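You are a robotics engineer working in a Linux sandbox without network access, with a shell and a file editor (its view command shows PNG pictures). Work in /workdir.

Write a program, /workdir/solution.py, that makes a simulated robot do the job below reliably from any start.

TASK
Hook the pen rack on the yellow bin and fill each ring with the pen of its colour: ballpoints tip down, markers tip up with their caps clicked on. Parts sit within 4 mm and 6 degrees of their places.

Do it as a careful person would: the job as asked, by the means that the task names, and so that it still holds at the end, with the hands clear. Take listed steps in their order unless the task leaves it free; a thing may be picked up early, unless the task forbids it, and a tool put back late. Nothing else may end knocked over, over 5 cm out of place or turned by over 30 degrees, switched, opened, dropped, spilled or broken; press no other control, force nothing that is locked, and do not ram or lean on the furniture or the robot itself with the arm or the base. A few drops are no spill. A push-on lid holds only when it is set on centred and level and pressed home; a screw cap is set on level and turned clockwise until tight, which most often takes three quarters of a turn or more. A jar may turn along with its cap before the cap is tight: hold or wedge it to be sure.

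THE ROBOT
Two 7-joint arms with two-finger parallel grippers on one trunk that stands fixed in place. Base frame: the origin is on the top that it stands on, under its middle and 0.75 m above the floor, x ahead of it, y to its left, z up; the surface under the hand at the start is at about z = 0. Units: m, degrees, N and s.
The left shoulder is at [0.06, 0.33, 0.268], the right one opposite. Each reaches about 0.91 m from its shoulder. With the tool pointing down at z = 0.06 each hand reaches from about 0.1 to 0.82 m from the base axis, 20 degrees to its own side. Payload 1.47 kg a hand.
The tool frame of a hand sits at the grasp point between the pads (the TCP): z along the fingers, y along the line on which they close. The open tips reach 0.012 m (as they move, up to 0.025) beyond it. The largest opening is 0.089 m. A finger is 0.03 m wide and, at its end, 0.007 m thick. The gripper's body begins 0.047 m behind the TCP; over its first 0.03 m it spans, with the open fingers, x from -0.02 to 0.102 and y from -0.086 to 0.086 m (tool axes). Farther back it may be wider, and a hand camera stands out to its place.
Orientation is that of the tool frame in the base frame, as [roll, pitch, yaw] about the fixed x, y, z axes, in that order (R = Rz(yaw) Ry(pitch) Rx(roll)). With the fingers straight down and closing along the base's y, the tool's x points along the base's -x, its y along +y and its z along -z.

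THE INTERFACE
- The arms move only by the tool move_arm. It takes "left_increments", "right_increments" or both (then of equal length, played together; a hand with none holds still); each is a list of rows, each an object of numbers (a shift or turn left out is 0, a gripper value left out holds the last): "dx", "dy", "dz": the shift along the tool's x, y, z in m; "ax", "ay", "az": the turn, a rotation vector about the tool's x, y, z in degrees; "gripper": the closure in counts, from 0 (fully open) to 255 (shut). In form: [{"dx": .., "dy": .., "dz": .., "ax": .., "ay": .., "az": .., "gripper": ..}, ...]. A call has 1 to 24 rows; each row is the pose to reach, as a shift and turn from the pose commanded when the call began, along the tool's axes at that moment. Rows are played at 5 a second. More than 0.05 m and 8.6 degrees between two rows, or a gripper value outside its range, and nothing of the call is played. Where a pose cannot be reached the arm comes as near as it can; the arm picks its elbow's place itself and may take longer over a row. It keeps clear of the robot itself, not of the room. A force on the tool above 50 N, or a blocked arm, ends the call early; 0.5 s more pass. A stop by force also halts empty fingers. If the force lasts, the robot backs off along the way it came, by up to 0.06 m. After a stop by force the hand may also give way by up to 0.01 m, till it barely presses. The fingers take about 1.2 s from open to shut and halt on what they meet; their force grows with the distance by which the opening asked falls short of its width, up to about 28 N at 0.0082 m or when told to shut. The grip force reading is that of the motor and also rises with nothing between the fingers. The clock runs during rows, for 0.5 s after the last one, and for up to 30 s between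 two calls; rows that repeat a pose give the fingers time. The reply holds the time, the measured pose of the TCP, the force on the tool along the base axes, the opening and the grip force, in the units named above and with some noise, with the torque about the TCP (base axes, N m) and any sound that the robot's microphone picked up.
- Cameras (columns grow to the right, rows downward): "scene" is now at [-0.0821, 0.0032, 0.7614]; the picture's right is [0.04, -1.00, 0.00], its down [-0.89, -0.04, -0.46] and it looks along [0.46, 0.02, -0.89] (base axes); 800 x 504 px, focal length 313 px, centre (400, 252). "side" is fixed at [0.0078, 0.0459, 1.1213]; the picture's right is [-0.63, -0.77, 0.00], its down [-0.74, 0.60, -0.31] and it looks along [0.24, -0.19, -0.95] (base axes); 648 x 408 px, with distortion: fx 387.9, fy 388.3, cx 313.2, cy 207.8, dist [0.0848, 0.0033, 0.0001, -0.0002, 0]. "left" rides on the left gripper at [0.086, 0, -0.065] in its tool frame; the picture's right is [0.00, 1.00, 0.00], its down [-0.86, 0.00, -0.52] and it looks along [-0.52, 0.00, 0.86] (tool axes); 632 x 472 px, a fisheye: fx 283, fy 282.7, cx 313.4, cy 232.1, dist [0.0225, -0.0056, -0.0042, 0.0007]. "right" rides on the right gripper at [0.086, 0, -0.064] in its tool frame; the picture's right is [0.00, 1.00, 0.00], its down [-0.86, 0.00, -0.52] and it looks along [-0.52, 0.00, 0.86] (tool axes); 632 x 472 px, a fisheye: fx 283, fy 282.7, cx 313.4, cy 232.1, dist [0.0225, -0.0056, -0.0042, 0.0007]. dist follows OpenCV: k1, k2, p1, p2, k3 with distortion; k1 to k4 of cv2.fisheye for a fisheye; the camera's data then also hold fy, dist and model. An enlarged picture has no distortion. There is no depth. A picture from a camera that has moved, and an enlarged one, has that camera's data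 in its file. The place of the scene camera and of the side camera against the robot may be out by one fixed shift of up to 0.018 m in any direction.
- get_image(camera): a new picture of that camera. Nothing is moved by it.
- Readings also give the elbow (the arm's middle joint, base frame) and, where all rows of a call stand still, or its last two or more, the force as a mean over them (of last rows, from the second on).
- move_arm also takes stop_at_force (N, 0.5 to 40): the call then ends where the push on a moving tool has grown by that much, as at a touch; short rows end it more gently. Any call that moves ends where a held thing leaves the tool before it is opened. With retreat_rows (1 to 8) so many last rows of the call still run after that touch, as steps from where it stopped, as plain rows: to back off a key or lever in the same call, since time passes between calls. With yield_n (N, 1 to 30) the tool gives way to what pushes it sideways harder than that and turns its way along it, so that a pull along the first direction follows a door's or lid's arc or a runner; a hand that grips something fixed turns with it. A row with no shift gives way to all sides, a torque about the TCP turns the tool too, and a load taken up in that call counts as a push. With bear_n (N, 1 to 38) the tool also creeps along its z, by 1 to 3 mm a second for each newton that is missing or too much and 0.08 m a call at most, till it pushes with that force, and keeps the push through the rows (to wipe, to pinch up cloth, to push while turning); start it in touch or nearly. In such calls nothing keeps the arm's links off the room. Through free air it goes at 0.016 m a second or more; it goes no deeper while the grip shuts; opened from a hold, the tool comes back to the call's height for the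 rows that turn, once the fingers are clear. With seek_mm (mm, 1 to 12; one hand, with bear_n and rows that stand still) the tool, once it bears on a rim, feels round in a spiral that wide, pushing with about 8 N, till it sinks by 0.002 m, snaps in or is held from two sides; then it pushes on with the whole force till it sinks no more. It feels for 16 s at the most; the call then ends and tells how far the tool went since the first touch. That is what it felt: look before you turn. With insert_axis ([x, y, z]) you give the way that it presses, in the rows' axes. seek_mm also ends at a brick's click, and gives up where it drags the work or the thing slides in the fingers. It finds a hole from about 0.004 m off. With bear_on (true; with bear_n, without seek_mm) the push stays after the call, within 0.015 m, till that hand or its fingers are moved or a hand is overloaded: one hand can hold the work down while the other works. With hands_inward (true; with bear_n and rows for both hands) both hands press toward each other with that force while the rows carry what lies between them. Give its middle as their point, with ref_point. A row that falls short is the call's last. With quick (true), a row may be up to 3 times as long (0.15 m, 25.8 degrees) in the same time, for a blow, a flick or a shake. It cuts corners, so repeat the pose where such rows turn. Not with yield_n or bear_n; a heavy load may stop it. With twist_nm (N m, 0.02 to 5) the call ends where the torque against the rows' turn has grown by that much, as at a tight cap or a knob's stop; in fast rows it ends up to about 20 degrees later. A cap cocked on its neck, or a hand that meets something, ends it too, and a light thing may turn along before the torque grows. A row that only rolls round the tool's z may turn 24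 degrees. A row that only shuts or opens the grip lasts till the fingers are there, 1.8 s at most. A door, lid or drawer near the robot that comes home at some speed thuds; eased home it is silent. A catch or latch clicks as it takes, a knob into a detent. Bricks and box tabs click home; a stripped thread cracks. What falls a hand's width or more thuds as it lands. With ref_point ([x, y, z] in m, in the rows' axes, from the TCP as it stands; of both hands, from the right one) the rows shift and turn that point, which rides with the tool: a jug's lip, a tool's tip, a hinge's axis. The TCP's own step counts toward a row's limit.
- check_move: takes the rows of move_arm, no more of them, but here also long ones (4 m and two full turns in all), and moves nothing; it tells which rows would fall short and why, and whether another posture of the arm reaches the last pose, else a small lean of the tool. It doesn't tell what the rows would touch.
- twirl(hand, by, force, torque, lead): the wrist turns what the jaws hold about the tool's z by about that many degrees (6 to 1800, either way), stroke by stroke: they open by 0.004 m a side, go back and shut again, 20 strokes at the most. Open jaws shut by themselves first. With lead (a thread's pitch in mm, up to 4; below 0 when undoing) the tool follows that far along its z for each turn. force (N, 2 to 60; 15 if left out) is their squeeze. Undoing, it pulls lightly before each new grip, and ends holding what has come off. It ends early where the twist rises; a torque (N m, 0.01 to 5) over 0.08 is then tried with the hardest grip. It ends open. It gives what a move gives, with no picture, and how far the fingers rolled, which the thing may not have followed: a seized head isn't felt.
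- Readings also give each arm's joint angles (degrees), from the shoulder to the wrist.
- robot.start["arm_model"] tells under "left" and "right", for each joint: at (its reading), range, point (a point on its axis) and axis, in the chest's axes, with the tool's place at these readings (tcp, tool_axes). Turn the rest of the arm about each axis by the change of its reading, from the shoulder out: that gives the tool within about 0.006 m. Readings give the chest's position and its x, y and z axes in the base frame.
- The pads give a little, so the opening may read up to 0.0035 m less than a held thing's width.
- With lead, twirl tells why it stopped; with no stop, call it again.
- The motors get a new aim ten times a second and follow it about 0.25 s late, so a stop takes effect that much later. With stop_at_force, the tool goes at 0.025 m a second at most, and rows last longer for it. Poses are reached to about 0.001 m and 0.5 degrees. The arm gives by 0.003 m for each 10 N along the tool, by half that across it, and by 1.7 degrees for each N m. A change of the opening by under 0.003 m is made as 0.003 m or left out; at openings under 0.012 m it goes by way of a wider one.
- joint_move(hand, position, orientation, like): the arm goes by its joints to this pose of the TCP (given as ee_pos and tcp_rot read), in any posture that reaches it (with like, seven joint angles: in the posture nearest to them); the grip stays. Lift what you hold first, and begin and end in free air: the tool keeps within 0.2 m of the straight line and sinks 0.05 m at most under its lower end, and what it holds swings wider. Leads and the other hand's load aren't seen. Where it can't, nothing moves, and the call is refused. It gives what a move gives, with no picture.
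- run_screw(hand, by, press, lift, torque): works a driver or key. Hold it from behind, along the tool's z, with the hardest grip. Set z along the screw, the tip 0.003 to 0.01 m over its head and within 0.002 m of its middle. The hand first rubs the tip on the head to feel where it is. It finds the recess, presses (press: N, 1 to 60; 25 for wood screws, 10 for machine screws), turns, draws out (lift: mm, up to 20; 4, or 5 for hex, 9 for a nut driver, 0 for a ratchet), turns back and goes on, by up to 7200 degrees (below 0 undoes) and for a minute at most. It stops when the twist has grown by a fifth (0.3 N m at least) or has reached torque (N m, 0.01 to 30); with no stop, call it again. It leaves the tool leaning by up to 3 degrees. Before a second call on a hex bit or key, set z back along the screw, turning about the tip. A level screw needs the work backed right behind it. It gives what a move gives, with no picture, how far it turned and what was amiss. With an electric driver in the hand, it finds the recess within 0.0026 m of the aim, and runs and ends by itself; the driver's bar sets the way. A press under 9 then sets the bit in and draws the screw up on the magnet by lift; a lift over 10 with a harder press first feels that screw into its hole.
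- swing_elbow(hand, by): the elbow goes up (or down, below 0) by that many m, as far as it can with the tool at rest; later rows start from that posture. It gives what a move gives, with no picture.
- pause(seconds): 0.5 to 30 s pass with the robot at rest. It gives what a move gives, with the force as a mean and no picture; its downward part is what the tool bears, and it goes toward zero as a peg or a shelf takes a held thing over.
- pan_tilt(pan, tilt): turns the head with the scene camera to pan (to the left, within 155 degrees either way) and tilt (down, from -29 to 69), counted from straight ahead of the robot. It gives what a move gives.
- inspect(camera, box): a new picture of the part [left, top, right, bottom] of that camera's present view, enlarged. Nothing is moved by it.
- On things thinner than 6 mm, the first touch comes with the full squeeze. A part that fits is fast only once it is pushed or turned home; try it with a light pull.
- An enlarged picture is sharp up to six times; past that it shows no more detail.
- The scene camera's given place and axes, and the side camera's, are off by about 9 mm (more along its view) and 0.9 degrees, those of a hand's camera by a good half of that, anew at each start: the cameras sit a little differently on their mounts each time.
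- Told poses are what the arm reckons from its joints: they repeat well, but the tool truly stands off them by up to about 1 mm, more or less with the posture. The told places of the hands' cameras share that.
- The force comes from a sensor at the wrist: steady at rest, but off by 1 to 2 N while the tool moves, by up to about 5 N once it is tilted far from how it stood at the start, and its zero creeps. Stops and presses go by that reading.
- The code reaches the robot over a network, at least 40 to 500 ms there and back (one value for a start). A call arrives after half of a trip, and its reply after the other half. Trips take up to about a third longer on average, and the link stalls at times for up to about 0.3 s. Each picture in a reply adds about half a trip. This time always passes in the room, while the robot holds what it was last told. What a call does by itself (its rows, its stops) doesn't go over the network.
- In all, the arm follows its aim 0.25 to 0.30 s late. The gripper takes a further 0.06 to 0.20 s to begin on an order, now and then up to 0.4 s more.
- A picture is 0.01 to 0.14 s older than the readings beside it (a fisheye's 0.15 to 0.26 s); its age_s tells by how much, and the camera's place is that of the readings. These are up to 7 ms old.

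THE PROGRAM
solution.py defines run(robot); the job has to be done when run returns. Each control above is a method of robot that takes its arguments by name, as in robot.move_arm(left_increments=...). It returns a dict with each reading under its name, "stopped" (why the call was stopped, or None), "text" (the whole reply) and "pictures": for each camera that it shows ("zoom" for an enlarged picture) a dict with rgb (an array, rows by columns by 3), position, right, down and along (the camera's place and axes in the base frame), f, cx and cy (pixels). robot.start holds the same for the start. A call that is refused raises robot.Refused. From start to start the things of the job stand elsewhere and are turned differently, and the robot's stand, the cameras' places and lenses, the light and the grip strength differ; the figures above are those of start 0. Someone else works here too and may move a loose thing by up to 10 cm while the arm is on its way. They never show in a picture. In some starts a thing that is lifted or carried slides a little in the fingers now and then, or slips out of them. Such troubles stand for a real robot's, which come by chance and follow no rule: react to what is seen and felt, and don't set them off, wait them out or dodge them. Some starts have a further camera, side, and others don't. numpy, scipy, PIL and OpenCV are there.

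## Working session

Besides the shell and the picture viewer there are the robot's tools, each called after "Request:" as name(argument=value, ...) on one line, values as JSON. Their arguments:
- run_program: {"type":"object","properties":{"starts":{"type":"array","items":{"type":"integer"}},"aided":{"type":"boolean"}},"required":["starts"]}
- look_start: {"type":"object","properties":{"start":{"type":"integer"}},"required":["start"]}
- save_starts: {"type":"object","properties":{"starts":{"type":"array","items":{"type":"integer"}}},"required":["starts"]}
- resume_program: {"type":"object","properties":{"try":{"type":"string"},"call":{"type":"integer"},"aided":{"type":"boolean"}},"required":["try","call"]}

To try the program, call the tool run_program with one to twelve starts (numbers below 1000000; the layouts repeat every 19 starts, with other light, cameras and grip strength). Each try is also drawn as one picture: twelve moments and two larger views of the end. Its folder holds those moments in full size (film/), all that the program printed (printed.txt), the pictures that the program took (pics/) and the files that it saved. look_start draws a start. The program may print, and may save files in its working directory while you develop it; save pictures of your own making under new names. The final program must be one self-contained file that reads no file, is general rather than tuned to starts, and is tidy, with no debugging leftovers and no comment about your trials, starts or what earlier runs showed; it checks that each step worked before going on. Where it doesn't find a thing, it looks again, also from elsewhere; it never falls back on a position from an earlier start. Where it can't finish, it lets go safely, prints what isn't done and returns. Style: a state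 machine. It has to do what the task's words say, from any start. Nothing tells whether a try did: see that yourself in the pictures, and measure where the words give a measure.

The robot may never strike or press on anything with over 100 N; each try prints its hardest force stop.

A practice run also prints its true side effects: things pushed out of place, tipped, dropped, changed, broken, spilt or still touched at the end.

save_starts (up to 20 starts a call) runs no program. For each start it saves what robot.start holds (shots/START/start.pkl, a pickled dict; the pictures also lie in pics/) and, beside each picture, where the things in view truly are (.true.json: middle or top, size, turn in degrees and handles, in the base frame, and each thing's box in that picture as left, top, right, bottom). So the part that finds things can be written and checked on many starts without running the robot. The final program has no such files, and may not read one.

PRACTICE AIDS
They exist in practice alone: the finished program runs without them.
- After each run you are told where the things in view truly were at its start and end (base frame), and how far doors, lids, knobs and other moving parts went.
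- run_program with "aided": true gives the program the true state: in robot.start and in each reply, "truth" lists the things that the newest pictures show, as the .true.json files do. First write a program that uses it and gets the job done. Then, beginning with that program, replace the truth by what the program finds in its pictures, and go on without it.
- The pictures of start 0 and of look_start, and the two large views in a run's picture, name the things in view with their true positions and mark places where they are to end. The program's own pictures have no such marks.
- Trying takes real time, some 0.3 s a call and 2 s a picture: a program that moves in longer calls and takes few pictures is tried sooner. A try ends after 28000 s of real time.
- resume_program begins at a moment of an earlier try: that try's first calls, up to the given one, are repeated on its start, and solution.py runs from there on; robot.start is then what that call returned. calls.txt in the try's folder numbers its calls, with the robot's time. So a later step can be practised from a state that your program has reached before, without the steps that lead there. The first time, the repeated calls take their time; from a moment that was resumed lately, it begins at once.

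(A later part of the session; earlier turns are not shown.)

View /workdir/dev/m.png

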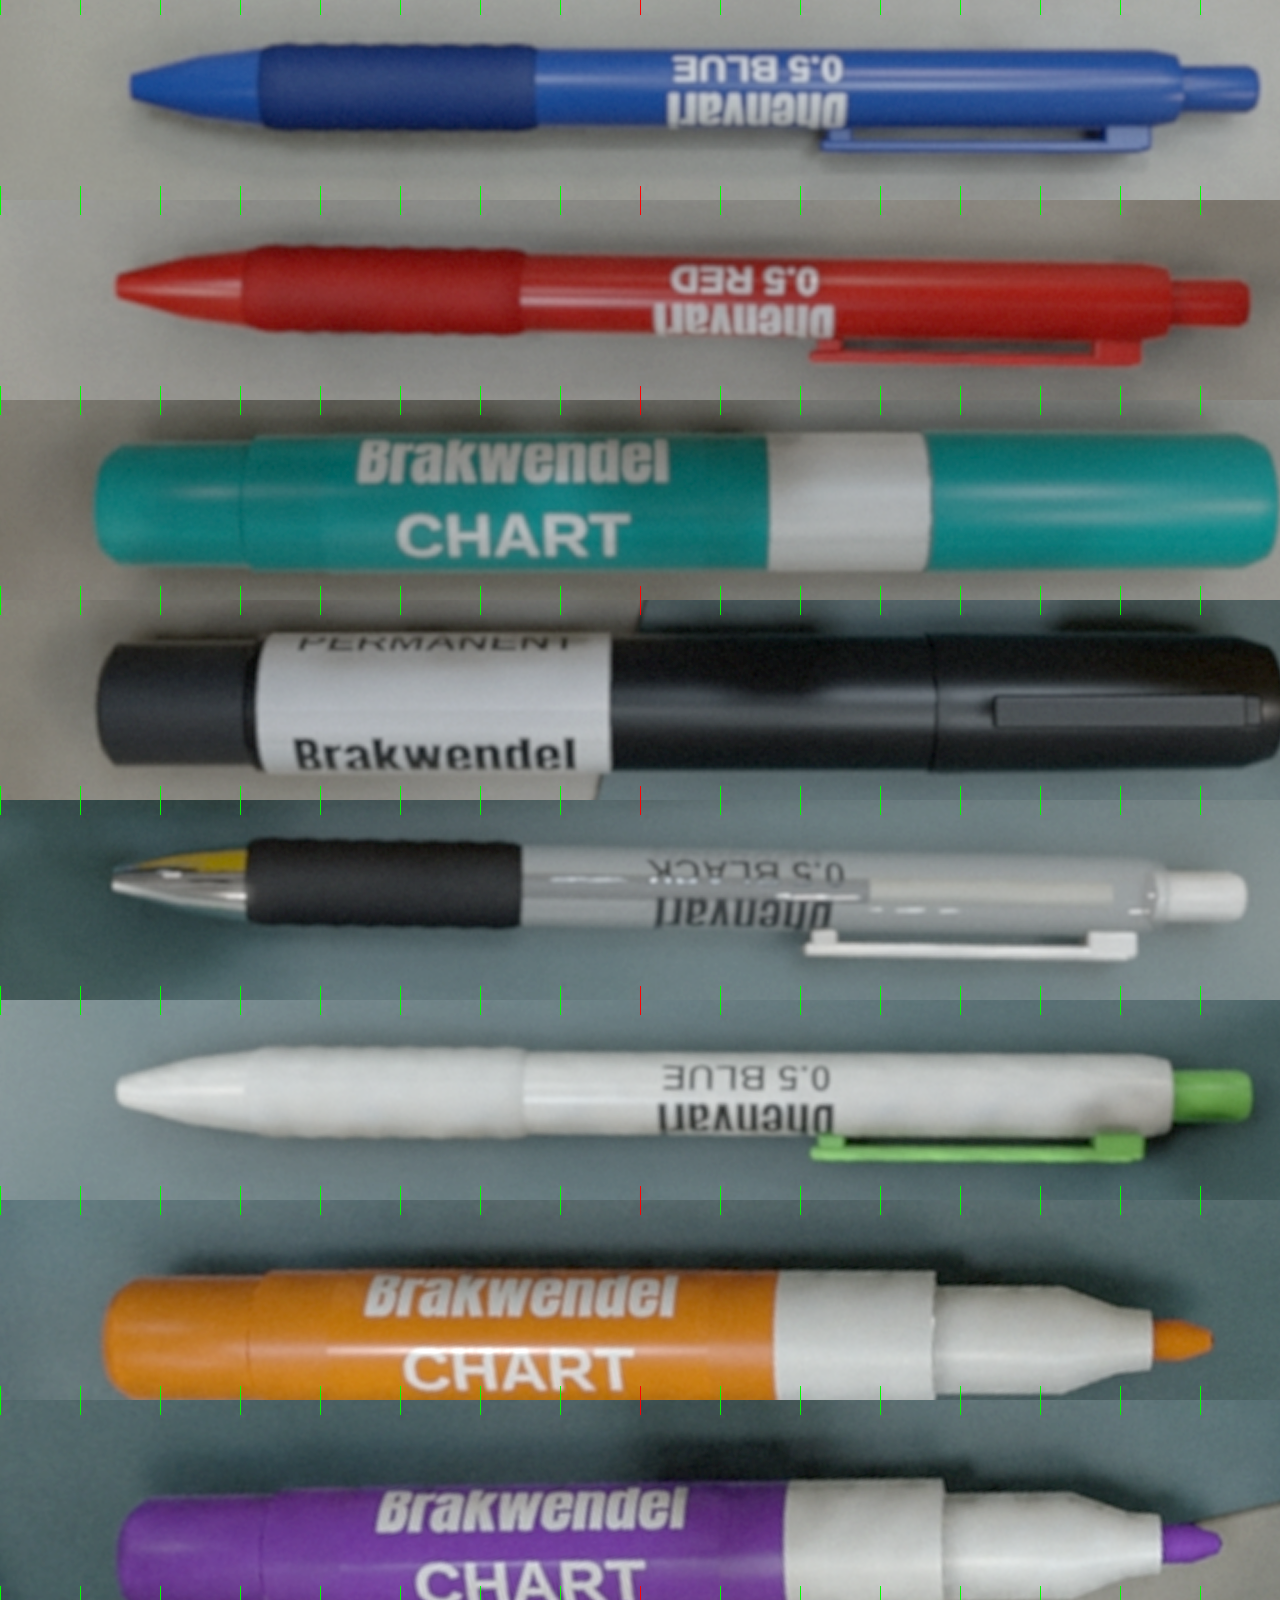

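```bash
cd /workdir; cat src/a_head.py src/b_arm.py src/c_body.py
```

```text
"""Hook the pen rack on the yellow bin, stand each pen in the ring of its colour and cap the open markers."""
import itertools
import math
import time
from collections import Counter, namedtuple

import cv2
import numpy as np
from scipy.ndimage import gaussian_filter1d
from scipy.optimize import least_squares
from scipy.spatial import cKDTree
from scipy.spatial.transform import Rotation

HANDS = ("left", "right")
UP = np.array([0.0, 0.0, 1.0])


class Trouble(Exception):
    """A step did not work; the state machine decides how to go on."""


# ---------------------------------------------------------------- geometry

def unit(vector):
    return np.asarray(vector, float) / np.linalg.norm(vector)


def heading(degrees):
    return np.array([math.cos(math.radians(degrees)), math.sin(math.radians(degrees)), 0.0])


def bearing(vector):
    return math.degrees(math.atan2(vector[1], vector[0]))


def wrap(degrees):
    return (degrees + 180) % 360 - 180


def turn(axis, degrees):
    return Rotation.from_euler(axis, degrees, degrees=True).as_matrix()


def pose(position, rotation=np.eye(3)):
    matrix = np.eye(4)
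    matrix[:3, :3], matrix[:3, 3] = rotation, position
    return matrix


def level_pose(x, y, z, yaw):
    return pose([x, y, z], turn("z", yaw))


def shifted(matrix, shift):
    return pose(matrix[:3, 3] + shift, matrix[:3, :3])


def carry(matrix, points):
    """Points given in the frame `matrix`, in the frame around it."""
    return np.asarray(points) @ matrix[:3, :3].T + matrix[:3, 3]


def inverse(matrix):
    return pose(-matrix[:3, :3].T @ matrix[:3, 3], matrix[:3, :3].T)


def gap(one, other):
    """Distance and angle between two poses."""
    angle = Rotation.from_matrix(one[:3, :3].T @ other[:3, :3]).magnitude()
    return np.linalg.norm(one[:3, 3] - other[:3, 3]), math.degrees(angle)


def fingers_down(yaw, lean=0.0):
    """Tool axes with the camera side toward `yaw` and the wrist leant that way by `lean`."""
    return turn("z", yaw) @ turn("y", lean) @ np.diag([1.0, -1.0, -1.0])


# ---------------------------------------------------------------- the arms' shape and kinematics

def row_of_balls(start, end, radius, count):
    return [(*point, radius) for point in np.linspace(start, end, count)]


# Balls (x, y, z, radius) that fill each link of the right arm, from its shoulder, with all joints at zero.
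# The left arm is its mirror image.
LINK_BALLS = {
    0: row_of_balls((0, 0, -0.25), (0, 0, -0.1), 0.056, 4),
    1: [(0, 0, -0.05, 0.052), (0, 0, 0, 0.052), (0, 0.04, 0, 0.052)],
    2: [(0, 0.092, 0, 0.054), (0, 0.1, 0.06, 0.048), (0, 0.07, 0.12, 0.05), (0, 0, 0.14, 0.052), (0, 0, 0.19, 0.048)],
    3: [(0.01, 0, 0.24, 0.048), (0.0525, 0, 0.293, 0.05), (0.0525, -0.04, 0.293, 0.048)],
    4: [(0.0525, -0.08, 0.293, 0.048), (0.015, -0.085, 0.335, 0.042), (-0.02, -0.05, 0.38, 0.044), (-0.025, 0, 0.42, 0.046)],
    5: [(-0.025, 0, 0.47, 0.044), (-0.025, 0.015, 0.52, 0.044), (-0.025, 0.045, 0.575, 0.04), (-0.025, 0.05, 0.6355, 0.046)],
    6: [(-0.025, -0.01, 0.6355, 0.046), (-0.065, -0.005, 0.6355, 0.044), (-0.101, 0, 0.635, 0.046), (-0.101, 0, 0.69, 0.046)],
}
# The gripper's body, its camera and its plug, in tool axes.
PALM_BALLS = ([(0, 0, -0.15, 0.046), (0.092, 0, -0.078, 0.025), (0.055, 0, -0.1, 0.012), (-0.044, 0, -0.09, 0.023), (-0.044, 0, -0.11, 0.023)]
              + [(0, y, z, radius) for y in (-0.023, 0.023) for z, radius in ((-0.072, 0.033), (-0.11, 0.037))])
# The mast that carries the head, in the base frame.
MAST_BALLS = np.array(row_of_balls((0, 0, 0.04), (-0.125, 0, 0.7), 0.025, 17) + row_of_balls((-0.07, 0, 0.08), (0.06, 0, 0.08), 0.028, 4)
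                      + [(0, 0, 0.02, 0.045), (-0.1, 0, 0.77, 0.07)])
FULL_OPENING = 0.0888
FINGER_HALF_WIDTH = 0.015
CAMERA_PLACE = np.array([0.086, 0.0, -0.065])
CAMERA_AXES = Rotation.from_matrix(np.column_stack([(0, 1, 0), (-0.855, 0, -0.519), (-0.519, 0, 0.855)])).as_matrix()


def fingertip_reach(opening):
    """How far the tips stand beyond the TCP: the fingers swing on links."""
    return math.sqrt(0.055 ** 2 - (opening / 2 - 0.009) ** 2) - 0.030


def gripper_balls(opening):
    tip, half = fingertip_reach(opening), opening / 2
    balls = list(PALM_BALLS)
    for side in (-1, 1):
        balls += [(x, side * (half + 0.0035), tip - 0.0075, 0.006) for x in (-0.009, 0, 0.009)]
        balls += [(x, side * (half + 0.007), tip - back, 0.009) for x in (-0.007, 0.007) for back in (0.022, 0.036)]
        balls += [(0, side * (half + 0.014), tip - 0.052, 0.015), (0, side * (half + 0.036), tip - 0.066, 0.015)]
    return np.array(balls)


class Chain:
    """One arm's kinematics, for many postures (rows of seven radians) at once."""

    def __init__(self, model, chest):
        self.axes = np.array([unit(axis) for axis in model["axis"]])
        self.points = np.array(model["point"]) + chest
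        self.known_at = np.radians(model["at"])
        self.low, self.high = (np.radians(model["range"]) + np.radians([6, -6])).T
        self.tool_then = pose(np.array(model["tcp"]) + chest, Rotation.from_matrix(np.array(model["tool_axes"]).T).as_matrix())
        self.shoulder = self.points[1]
        self.skew = np.array([np.cross(np.eye(3), axis) for axis in self.axes])
        upright = self.links(np.zeros((1, 7)))[0]
        self.ball_link = np.array([link for link, balls in LINK_BALLS.items() for _ in balls])
        balls = np.array([ball for balls in LINK_BALLS.values() for ball in balls]) * [1, np.sign(self.axes[0, 2]), 1, 1]
        self.ball_radii = balls[:, 3]
        self.ball_points = np.array([carry(inverse(upright[link]), self.shoulder + ball[:3]) for link, ball in zip(self.ball_link, balls)])

    def links(self, postures):
        """How each link has moved since the model's posture: an array of postures x 8 x 4 x 4."""
        angles = (postures - self.known_at)[:, :, None, None]
        spins = np.eye(3) + np.sin(angles) * self.skew + (1 - np.cos(angles)) * (self.skew @ self.skew)
        moves = np.tile(np.eye(4), (len(postures), 8, 1, 1))
        moves[:, 1:, :3, :3] = spins
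        moves[:, 1:, :3, 3] = self.points - np.einsum("njab,jb->nja", spins, self.points)
        for link in range(2, 8):
            moves[:, link] = moves[:, link - 1] @ moves[:, link]
        return moves

    def tool(self, postures):
        return self.links(postures)[:, 7] @ self.tool_then

    def balls(self, postures, tool_balls):
        """Middles (postures x balls x 3) and radii of the arm's balls, followed by those that ride on the tool."""
        moves = self.links(postures)
        own, tools = moves[:, self.ball_link], moves[:, 7] @ self.tool_then
        arm = np.einsum("nsab,sb->nsa", own[:, :, :3, :3], self.ball_points) + own[:, :, :3, 3]
        hand = np.einsum("nab,sb->nsa", tools[:, :3, :3], tool_balls[:, :3]) + tools[:, None, :3, 3]
        return np.concatenate([arm, hand], axis=1), np.r_[self.ball_radii, tool_balls[:, 3]]

    def slopes(self, moves):
        """The tool's shift and (scaled) turn for each joint's turn: postures x 7 x 6."""
        axes = np.einsum("njab,jb->nja", moves[:, :7, :3, :3], self.axes)
        points = np.einsum("njab,jb->nja", moves[:, :7, :3, :3], self.points) + moves[:, :7, :3, 3]
        tcp = (moves[:, 7] @ self.tool_then)[:, None, :3, 3]
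        return np.concatenate([np.cross(axes, tcp - points), 0.25 * axes], axis=2)

    def awkwardness(self, postures):
        """Zero for an easy posture; grows toward a joint's limit or a singular posture."""
        to_limit = np.minimum(postures - self.low, self.high - postures)
        weakest = np.linalg.svd(self.slopes(self.links(postures)), compute_uv=False)[:, -1]
        return (np.maximum(0, 1 - to_limit / 0.35) ** 2).sum(axis=1) + 3 * np.maximum(0, 1 - weakest / 0.07) ** 2

    def solve(self, targets, seeds, rounds=40):
        """Postures near the seeds that put the tool at the targets, and which of them do."""
        postures = np.clip(seeds, self.low, self.high)
        targets = np.broadcast_to(targets, (len(postures), 4, 4))
        solved = np.zeros(len(postures), bool)
        for _ in range(rounds):
            open_rows = np.flatnonzero(~solved)
            if not len(open_rows):
                break
            moves = self.links(postures[open_rows])
            tools, wanted = moves[:, 7] @ self.tool_then, targets[open_rows]
            twist = Rotation.from_matrix(wanted[:, :3, :3] @ tools[:, :3, :3].transpose(0, 2, 1)).as_rotvec()
            miss = np.c_[wanted[:, :3, 3] - tools[:, :3, 3], 0.25 * twist]
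            solved[open_rows] = np.linalg.norm(miss, axis=1) < 5e-4
            slopes = self.slopes(moves)
            step = (slopes @ np.linalg.solve(slopes.transpose(0, 2, 1) @ slopes + 4e-4 * np.eye(6), miss[:, :, None]))[:, :, 0]
            step /= np.maximum(1, np.abs(step).max(axis=1, keepdims=True) / 0.5)
            postures[open_rows] = np.clip(postures[open_rows] + step, self.low, self.high)
        return postures, solved


# ---------------------------------------------------------------- moving the robot

def grip_counts(opening):
    return int(round(np.clip(255 * (1 - opening / FULL_OPENING), 0, 255)))


class Body:
    """The robot's controls, and its latest readings."""

    def __init__(self, robot):
        self.robot = robot
        self.reading = robot.start
        chest = np.array(robot.start["chest position"])
        self.chains = {hand: Chain(robot.start["arm_model"][hand], chest) for hand in HANDS}
        self.aims = {hand: self.pose(hand) for hand in HANDS}

    def act(self, control, **arguments):
        try:
            reply = getattr(self.robot, control)(**arguments)
        except self.robot.Refused as refusal:
            raise Trouble(f"{control} was refused: {refusal}") from None
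        if "left_ee_pos" in reply:
            self.reading = reply
        return reply

    def pose(self, hand):
        return pose(self.reading[f"{hand}_ee_pos"], turn("xyz", self.reading[f"{hand}_tcp_rot"]))

    def posture(self, hand):
        return np.radians(self.reading[f"{hand}_joint angles"])

    def opening(self, hand):
        return self.reading[f"{hand}_gripper_width"]

    def force(self, hand):
        return np.array(self.reading.get(f"{hand}_mean force", self.reading[f"{hand}_contact_force"]))

    def play(self, hand, rows, **options):
        return self.act("move_arm", **{f"{hand}_increments": rows}, **options)

    def glide(self, hand, target, stride=0.03, opening=None, rest=0, **options):
        """Move the tool in a straight line; `rest` rows at the end let it settle."""
        change = inverse(self.aims[hand]) @ target
        shift, twist = change[:3, 3], Rotation.from_matrix(change[:3, :3]).as_rotvec(degrees=True)
        count = min(24 - rest, max(1, math.ceil(np.linalg.norm(shift) / stride), math.ceil(np.linalg.norm(twist) / 7.5)))
        grip = {} if opening is None else {"gripper": grip_counts(opening)}
        rows = [dict(zip(("dx", "dy", "dz", "ax", "ay", "az"), (np.r_[shift, twist] * min(row / count, 1)).tolist()), **grip)
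                for row in range(1, count + rest + 1)]
        reply = self.play(hand, rows, **options)
        distance, angle = gap(self.pose(hand), target)
        self.aims[hand] = target
        if reply["stopped"] and count > 0:
            self.aims[hand] = shifted(target, self.pose(hand)[:3, 3] - target[:3, 3])
        if angle > 2.5 or distance > 0.004 and not reply["stopped"]:
            self.aims[hand] = self.pose(hand)
        return reply

    def go(self, hand, target, **options):
        """A glide that has to arrive."""
        self.glide(hand, target, **options)
        distance, angle = gap(self.pose(hand), target)
        if distance > 0.004 or angle > 2.5:
            raise Trouble(f"the {hand} hand stopped {distance * 1000:.0f} mm and {angle:.0f} degrees short")

    def rise(self, hand, height, **options):
        self.glide(hand, shifted(self.aims[hand], UP * height), **options)

    def set_opening(self, hand, opening):
        self.play(hand, [{"gripper": grip_counts(opening)}] * 2)
        return self.opening(hand)

    def swing(self, hand, posture):
        """Go by the joints to a nearby posture."""
        target = self.chains[hand].tool(posture[None])[0]
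        self.act("joint_move", hand=hand, position=target[:3, 3].tolist(), like=np.degrees(posture).tolist(),
                 orientation=Rotation.from_matrix(target[:3, :3]).as_euler("xyz", degrees=True).tolist())
        self.aims[hand] = target
        if gap(self.pose(hand), target)[0] > 0.02:
            self.aims[hand] = self.pose(hand)
            raise Trouble(f"the {hand} arm was stopped on its way")


# ---------------------------------------------------------------- planning round the things in the room

Box = namedtuple("Box", "frame half")
Plan = namedtuple("Plan", "cost hand choice posture")
NO_LOAD = np.zeros((0, 4))
CLUTTER_HEIGHT = 0.06
UNSEEN_HEIGHT = 0.27
TRAVEL_MARGIN = 0.012


def box(frame, low, high):
    return Box(frame @ pose(np.add(low, high) / 2), np.subtract(high, low) / 2)


def distance_to_box(points, solid):
    beyond = np.abs((points - solid.frame[:3, 3]) @ solid.frame[:3, :3]) - solid.half
    return np.linalg.norm(np.maximum(beyond, 0), axis=-1) + np.minimum(beyond.max(axis=-1), 0)


def least_gap(middles, radii, others, other_radii):
    squares = (middles ** 2).sum(-1)[..., :, None] + (others ** 2).sum(-1)[..., None, :] - 2 * middles @ np.swapaxes(others, -1, -2)
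    return (np.sqrt(np.maximum(squares, 0)) - radii[:, None] - other_radii).min(axis=(-1, -2))


class Planner:
    """Finds postures and paths that keep clear of the table, the known things and the robot itself."""

    def __init__(self, body):
        self.body = body
        self.solids = {}
        self.seen_around = None
        self.loads = {hand: NO_LOAD for hand in HANDS}
        self.parked = {}
        self.random = np.random.default_rng(0)

    def carried(self, hand):
        return np.vstack([gripper_balls(self.body.opening(hand)), self.loads[hand]])

    def room_clearance(self, middles, radii, ignore):
        clear = middles[..., 2] - radii
        for name, solids in self.solids.items():
            if name not in ignore:
                for solid in solids:
                    clear = np.minimum(clear, distance_to_box(middles, solid) - radii)
        return clear

    def clutter_height(self, middles):
        """How high unlisted things may reach: low where the table has been looked over, high elsewhere."""
        if self.seen_around is None:
            return UNSEEN_HEIGHT - TRAVEL_MARGIN - 0.02
        distance = np.linalg.norm(middles[..., :2] - self.seen_around[:2], axis=-1)
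        return np.interp(distance, (0.5, 0.65), (CLUTTER_HEIGHT, UNSEEN_HEIGHT))

    def clearance(self, hand, postures, tool_balls, ignore=(), other_posture=None, travelling=False):
        """The least room left to the tool by the things, to the arm by the things, and to both by the robot."""
        chain, other = self.body.chains[hand], HANDS[hand == "left"]
        middles, radii = chain.balls(postures, tool_balls)
        link = np.r_[chain.ball_link, np.full(len(tool_balls), 7)]
        room = self.room_clearance(middles, radii, ignore)
        over_clutter = np.minimum(room, middles[..., 2] - radii - self.clutter_height(middles))
        tool = (over_clutter if travelling else room)[:, link == 7].min(axis=1)
        arm = over_clutter[:, (link >= 3) & (link < 7)].min(axis=1)
        other_posture = self.body.posture(other) if other_posture is None else other_posture
        others, other_radii = self.body.chains[other].balls(other_posture[None], np.array(PALM_BALLS + [(0, 0, -0.01, 0.06)]))
        fixed = np.vstack([np.c_[others[0], other_radii], MAST_BALLS])
        own = least_gap(middles[:, link > 1], radii[link > 1], fixed[:, :3], fixed[:, 3])
        for inner, outer in ((link <= 1, link >= 4), (link == 2, link >= 5), (link == 3, link >= 6), (link == 4, link == 7)):
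            own = np.minimum(own, least_gap(middles[:, inner], radii[inner], middles[:, outer], radii[outer]))
        return tool, arm, own

    def seeds(self, hand, count):
        chain = self.body.chains[hand]
        seeds = self.random.uniform(chain.low, chain.high, (count, 7))
        seeds[:, 1], seeds[:, 3] = self.random.uniform(-0.7, 1.2, count), self.random.uniform(1.0, 2.8, count)
        seeds[:, [0, 2, 4]] *= 0.7
        return seeds

    def plans(self, hand, choices, tool_balls, ignore=(), tries=24):
        """The best posture to begin each choice in. A choice is a list of poses that the tool glides through;
        the first is in free air. Choices that can't be done are left out."""
        chain, now = self.body.chains[hand], self.body.posture(hand)
        choices = np.asarray(choices)
        middles = np.einsum("kmab,sb->kmsa", choices[..., :3, :3], tool_balls[:, :3]) + choices[:, :, None, :3, 3]
        room = self.room_clearance(middles, tool_balls[:, 3], ignore).min(axis=(1, 2))
        which = np.repeat(np.flatnonzero(room > 0), tries)
        postures = self.seeds(hand, len(which))
        postures[::tries] = now
        first, cost = None, np.zeros(len(which))
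        for step in range(choices.shape[1]):
            if not len(which):
                return []
            before = postures
            postures, good = chain.solve(choices[which, step], before)
            first = postures if step == 0 else first
            good &= (step == 0) | (np.abs(postures - before).max(axis=1) < 0.9)
            which, postures, first, cost = which[good], postures[good], first[good], cost[good]
            tool, arm, own = self.clearance(hand, postures, tool_balls, ignore, self.parked.get(HANDS[hand == "left"]))
            cost = cost + (chain.awkwardness(postures) + 2 * np.maximum(0, 1 - own / 0.05) ** 2 + np.maximum(0, 1 - arm / 0.08) ** 2
                           + np.maximum(0, 1 - tool / 0.02) ** 2 * 0.3) * 3 / choices.shape[1]
            good = (arm > 0.015) & (own > 0.008)
            which, postures, first, cost = which[good], postures[good], first[good], cost[good]
        elbows = np.einsum("nab,b->na", chain.links(first)[:, 3], np.r_[chain.points[3], 1])
        cost = cost + 0.03 * np.abs(first - now).sum(axis=1) + 2 * (0.57 - elbows[:, 2])
        best = {}
        for index in np.argsort(cost):
            best.setdefault(which[index], Plan(cost[index], hand, int(which[index]), first[index]))
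        return list(best.values())

    def is_clear(self, hand, start, end):
        """Whether the straight way between two postures is free. Where an end is tight, the way may be as tight near it."""
        share = np.linspace(0, 1, max(4, int(np.abs(end - start).max() / 0.04)))
        tool, arm, own = self.clearance(hand, start + share[:, None] * (end - start), self.carried(hand), travelling=True)
        for room, wanted in ((tool, TRAVEL_MARGIN), (arm, 0.025), (own, 0.015)):
            allowed = np.minimum(wanted, np.minimum(room[0] + 0.15 * share, room[-1] + 0.15 * (1 - share)) - 0.003)
            if (room < allowed).any():
                return False
        return True

    def way(self, hand, goal):
        """Postures that lead to the goal, by way of up to two high ones."""
        chain, start = self.body.chains[hand], self.body.posture(hand)
        if self.is_clear(hand, start, goal):
            return [goal]
        vias = start + self.random.uniform(-0.1, 1.1, (900, 1)) * (goal - start) + self.random.normal(0, 1, (900, 7)) * self.random.uniform(0.1, 0.8, (900, 1))
        vias = np.clip(vias, chain.low, chain.high)
        tool, arm, own = self.clearance(hand, vias, self.carried(hand), travelling=True)
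        vias = vias[(tool > 0.03) & (arm > 0.04) & (own > 0.025) & (chain.tool(vias)[:, 2, 3] < 0.6) & (chain.awkwardness(vias) < 1.5)]
        vias = vias[np.argsort(np.linalg.norm(vias - start, axis=1) + np.linalg.norm(vias - goal, axis=1))][:120]
        from_start, to_goal = [], []
        for via in vias:
            near, far = self.is_clear(hand, start, via), self.is_clear(hand, via, goal)
            if near and far:
                return [via, goal]
            from_start += [via] * near
            to_goal += [via] * far
        for one, other in itertools.product(from_start[:10], to_goal[:10]):
            if self.is_clear(hand, one, other):
                return [one, other, goal]
        raise Trouble(f"no free way for the {hand} arm")

    def travel(self, hand, goal):
        """Swing to the goal in stretches short enough for the arm to keep to the planned way."""
        for _ in range(4):
            for end in self.way(hand, goal):
                start = self.body.posture(hand)
                for posture in np.linspace(start, end, 1 + math.ceil(np.abs(end - start)[:6].max() / 1.3 + 1e-6))[1:]:
                    self.body.swing(hand, posture)
                    trace("swing", hand, np.round(np.degrees(self.body.posture(hand) - posture)), self.body.reading["time"])
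                if np.abs(self.body.posture(hand) - end).max() > 0.35:
                    break
            if np.all(np.less(gap(self.body.pose(hand), self.body.chains[hand].tool(goal[None])[0]), (0.01, 3))):
                return
        raise Trouble(f"the {hand} arm did not take the planned posture")
```

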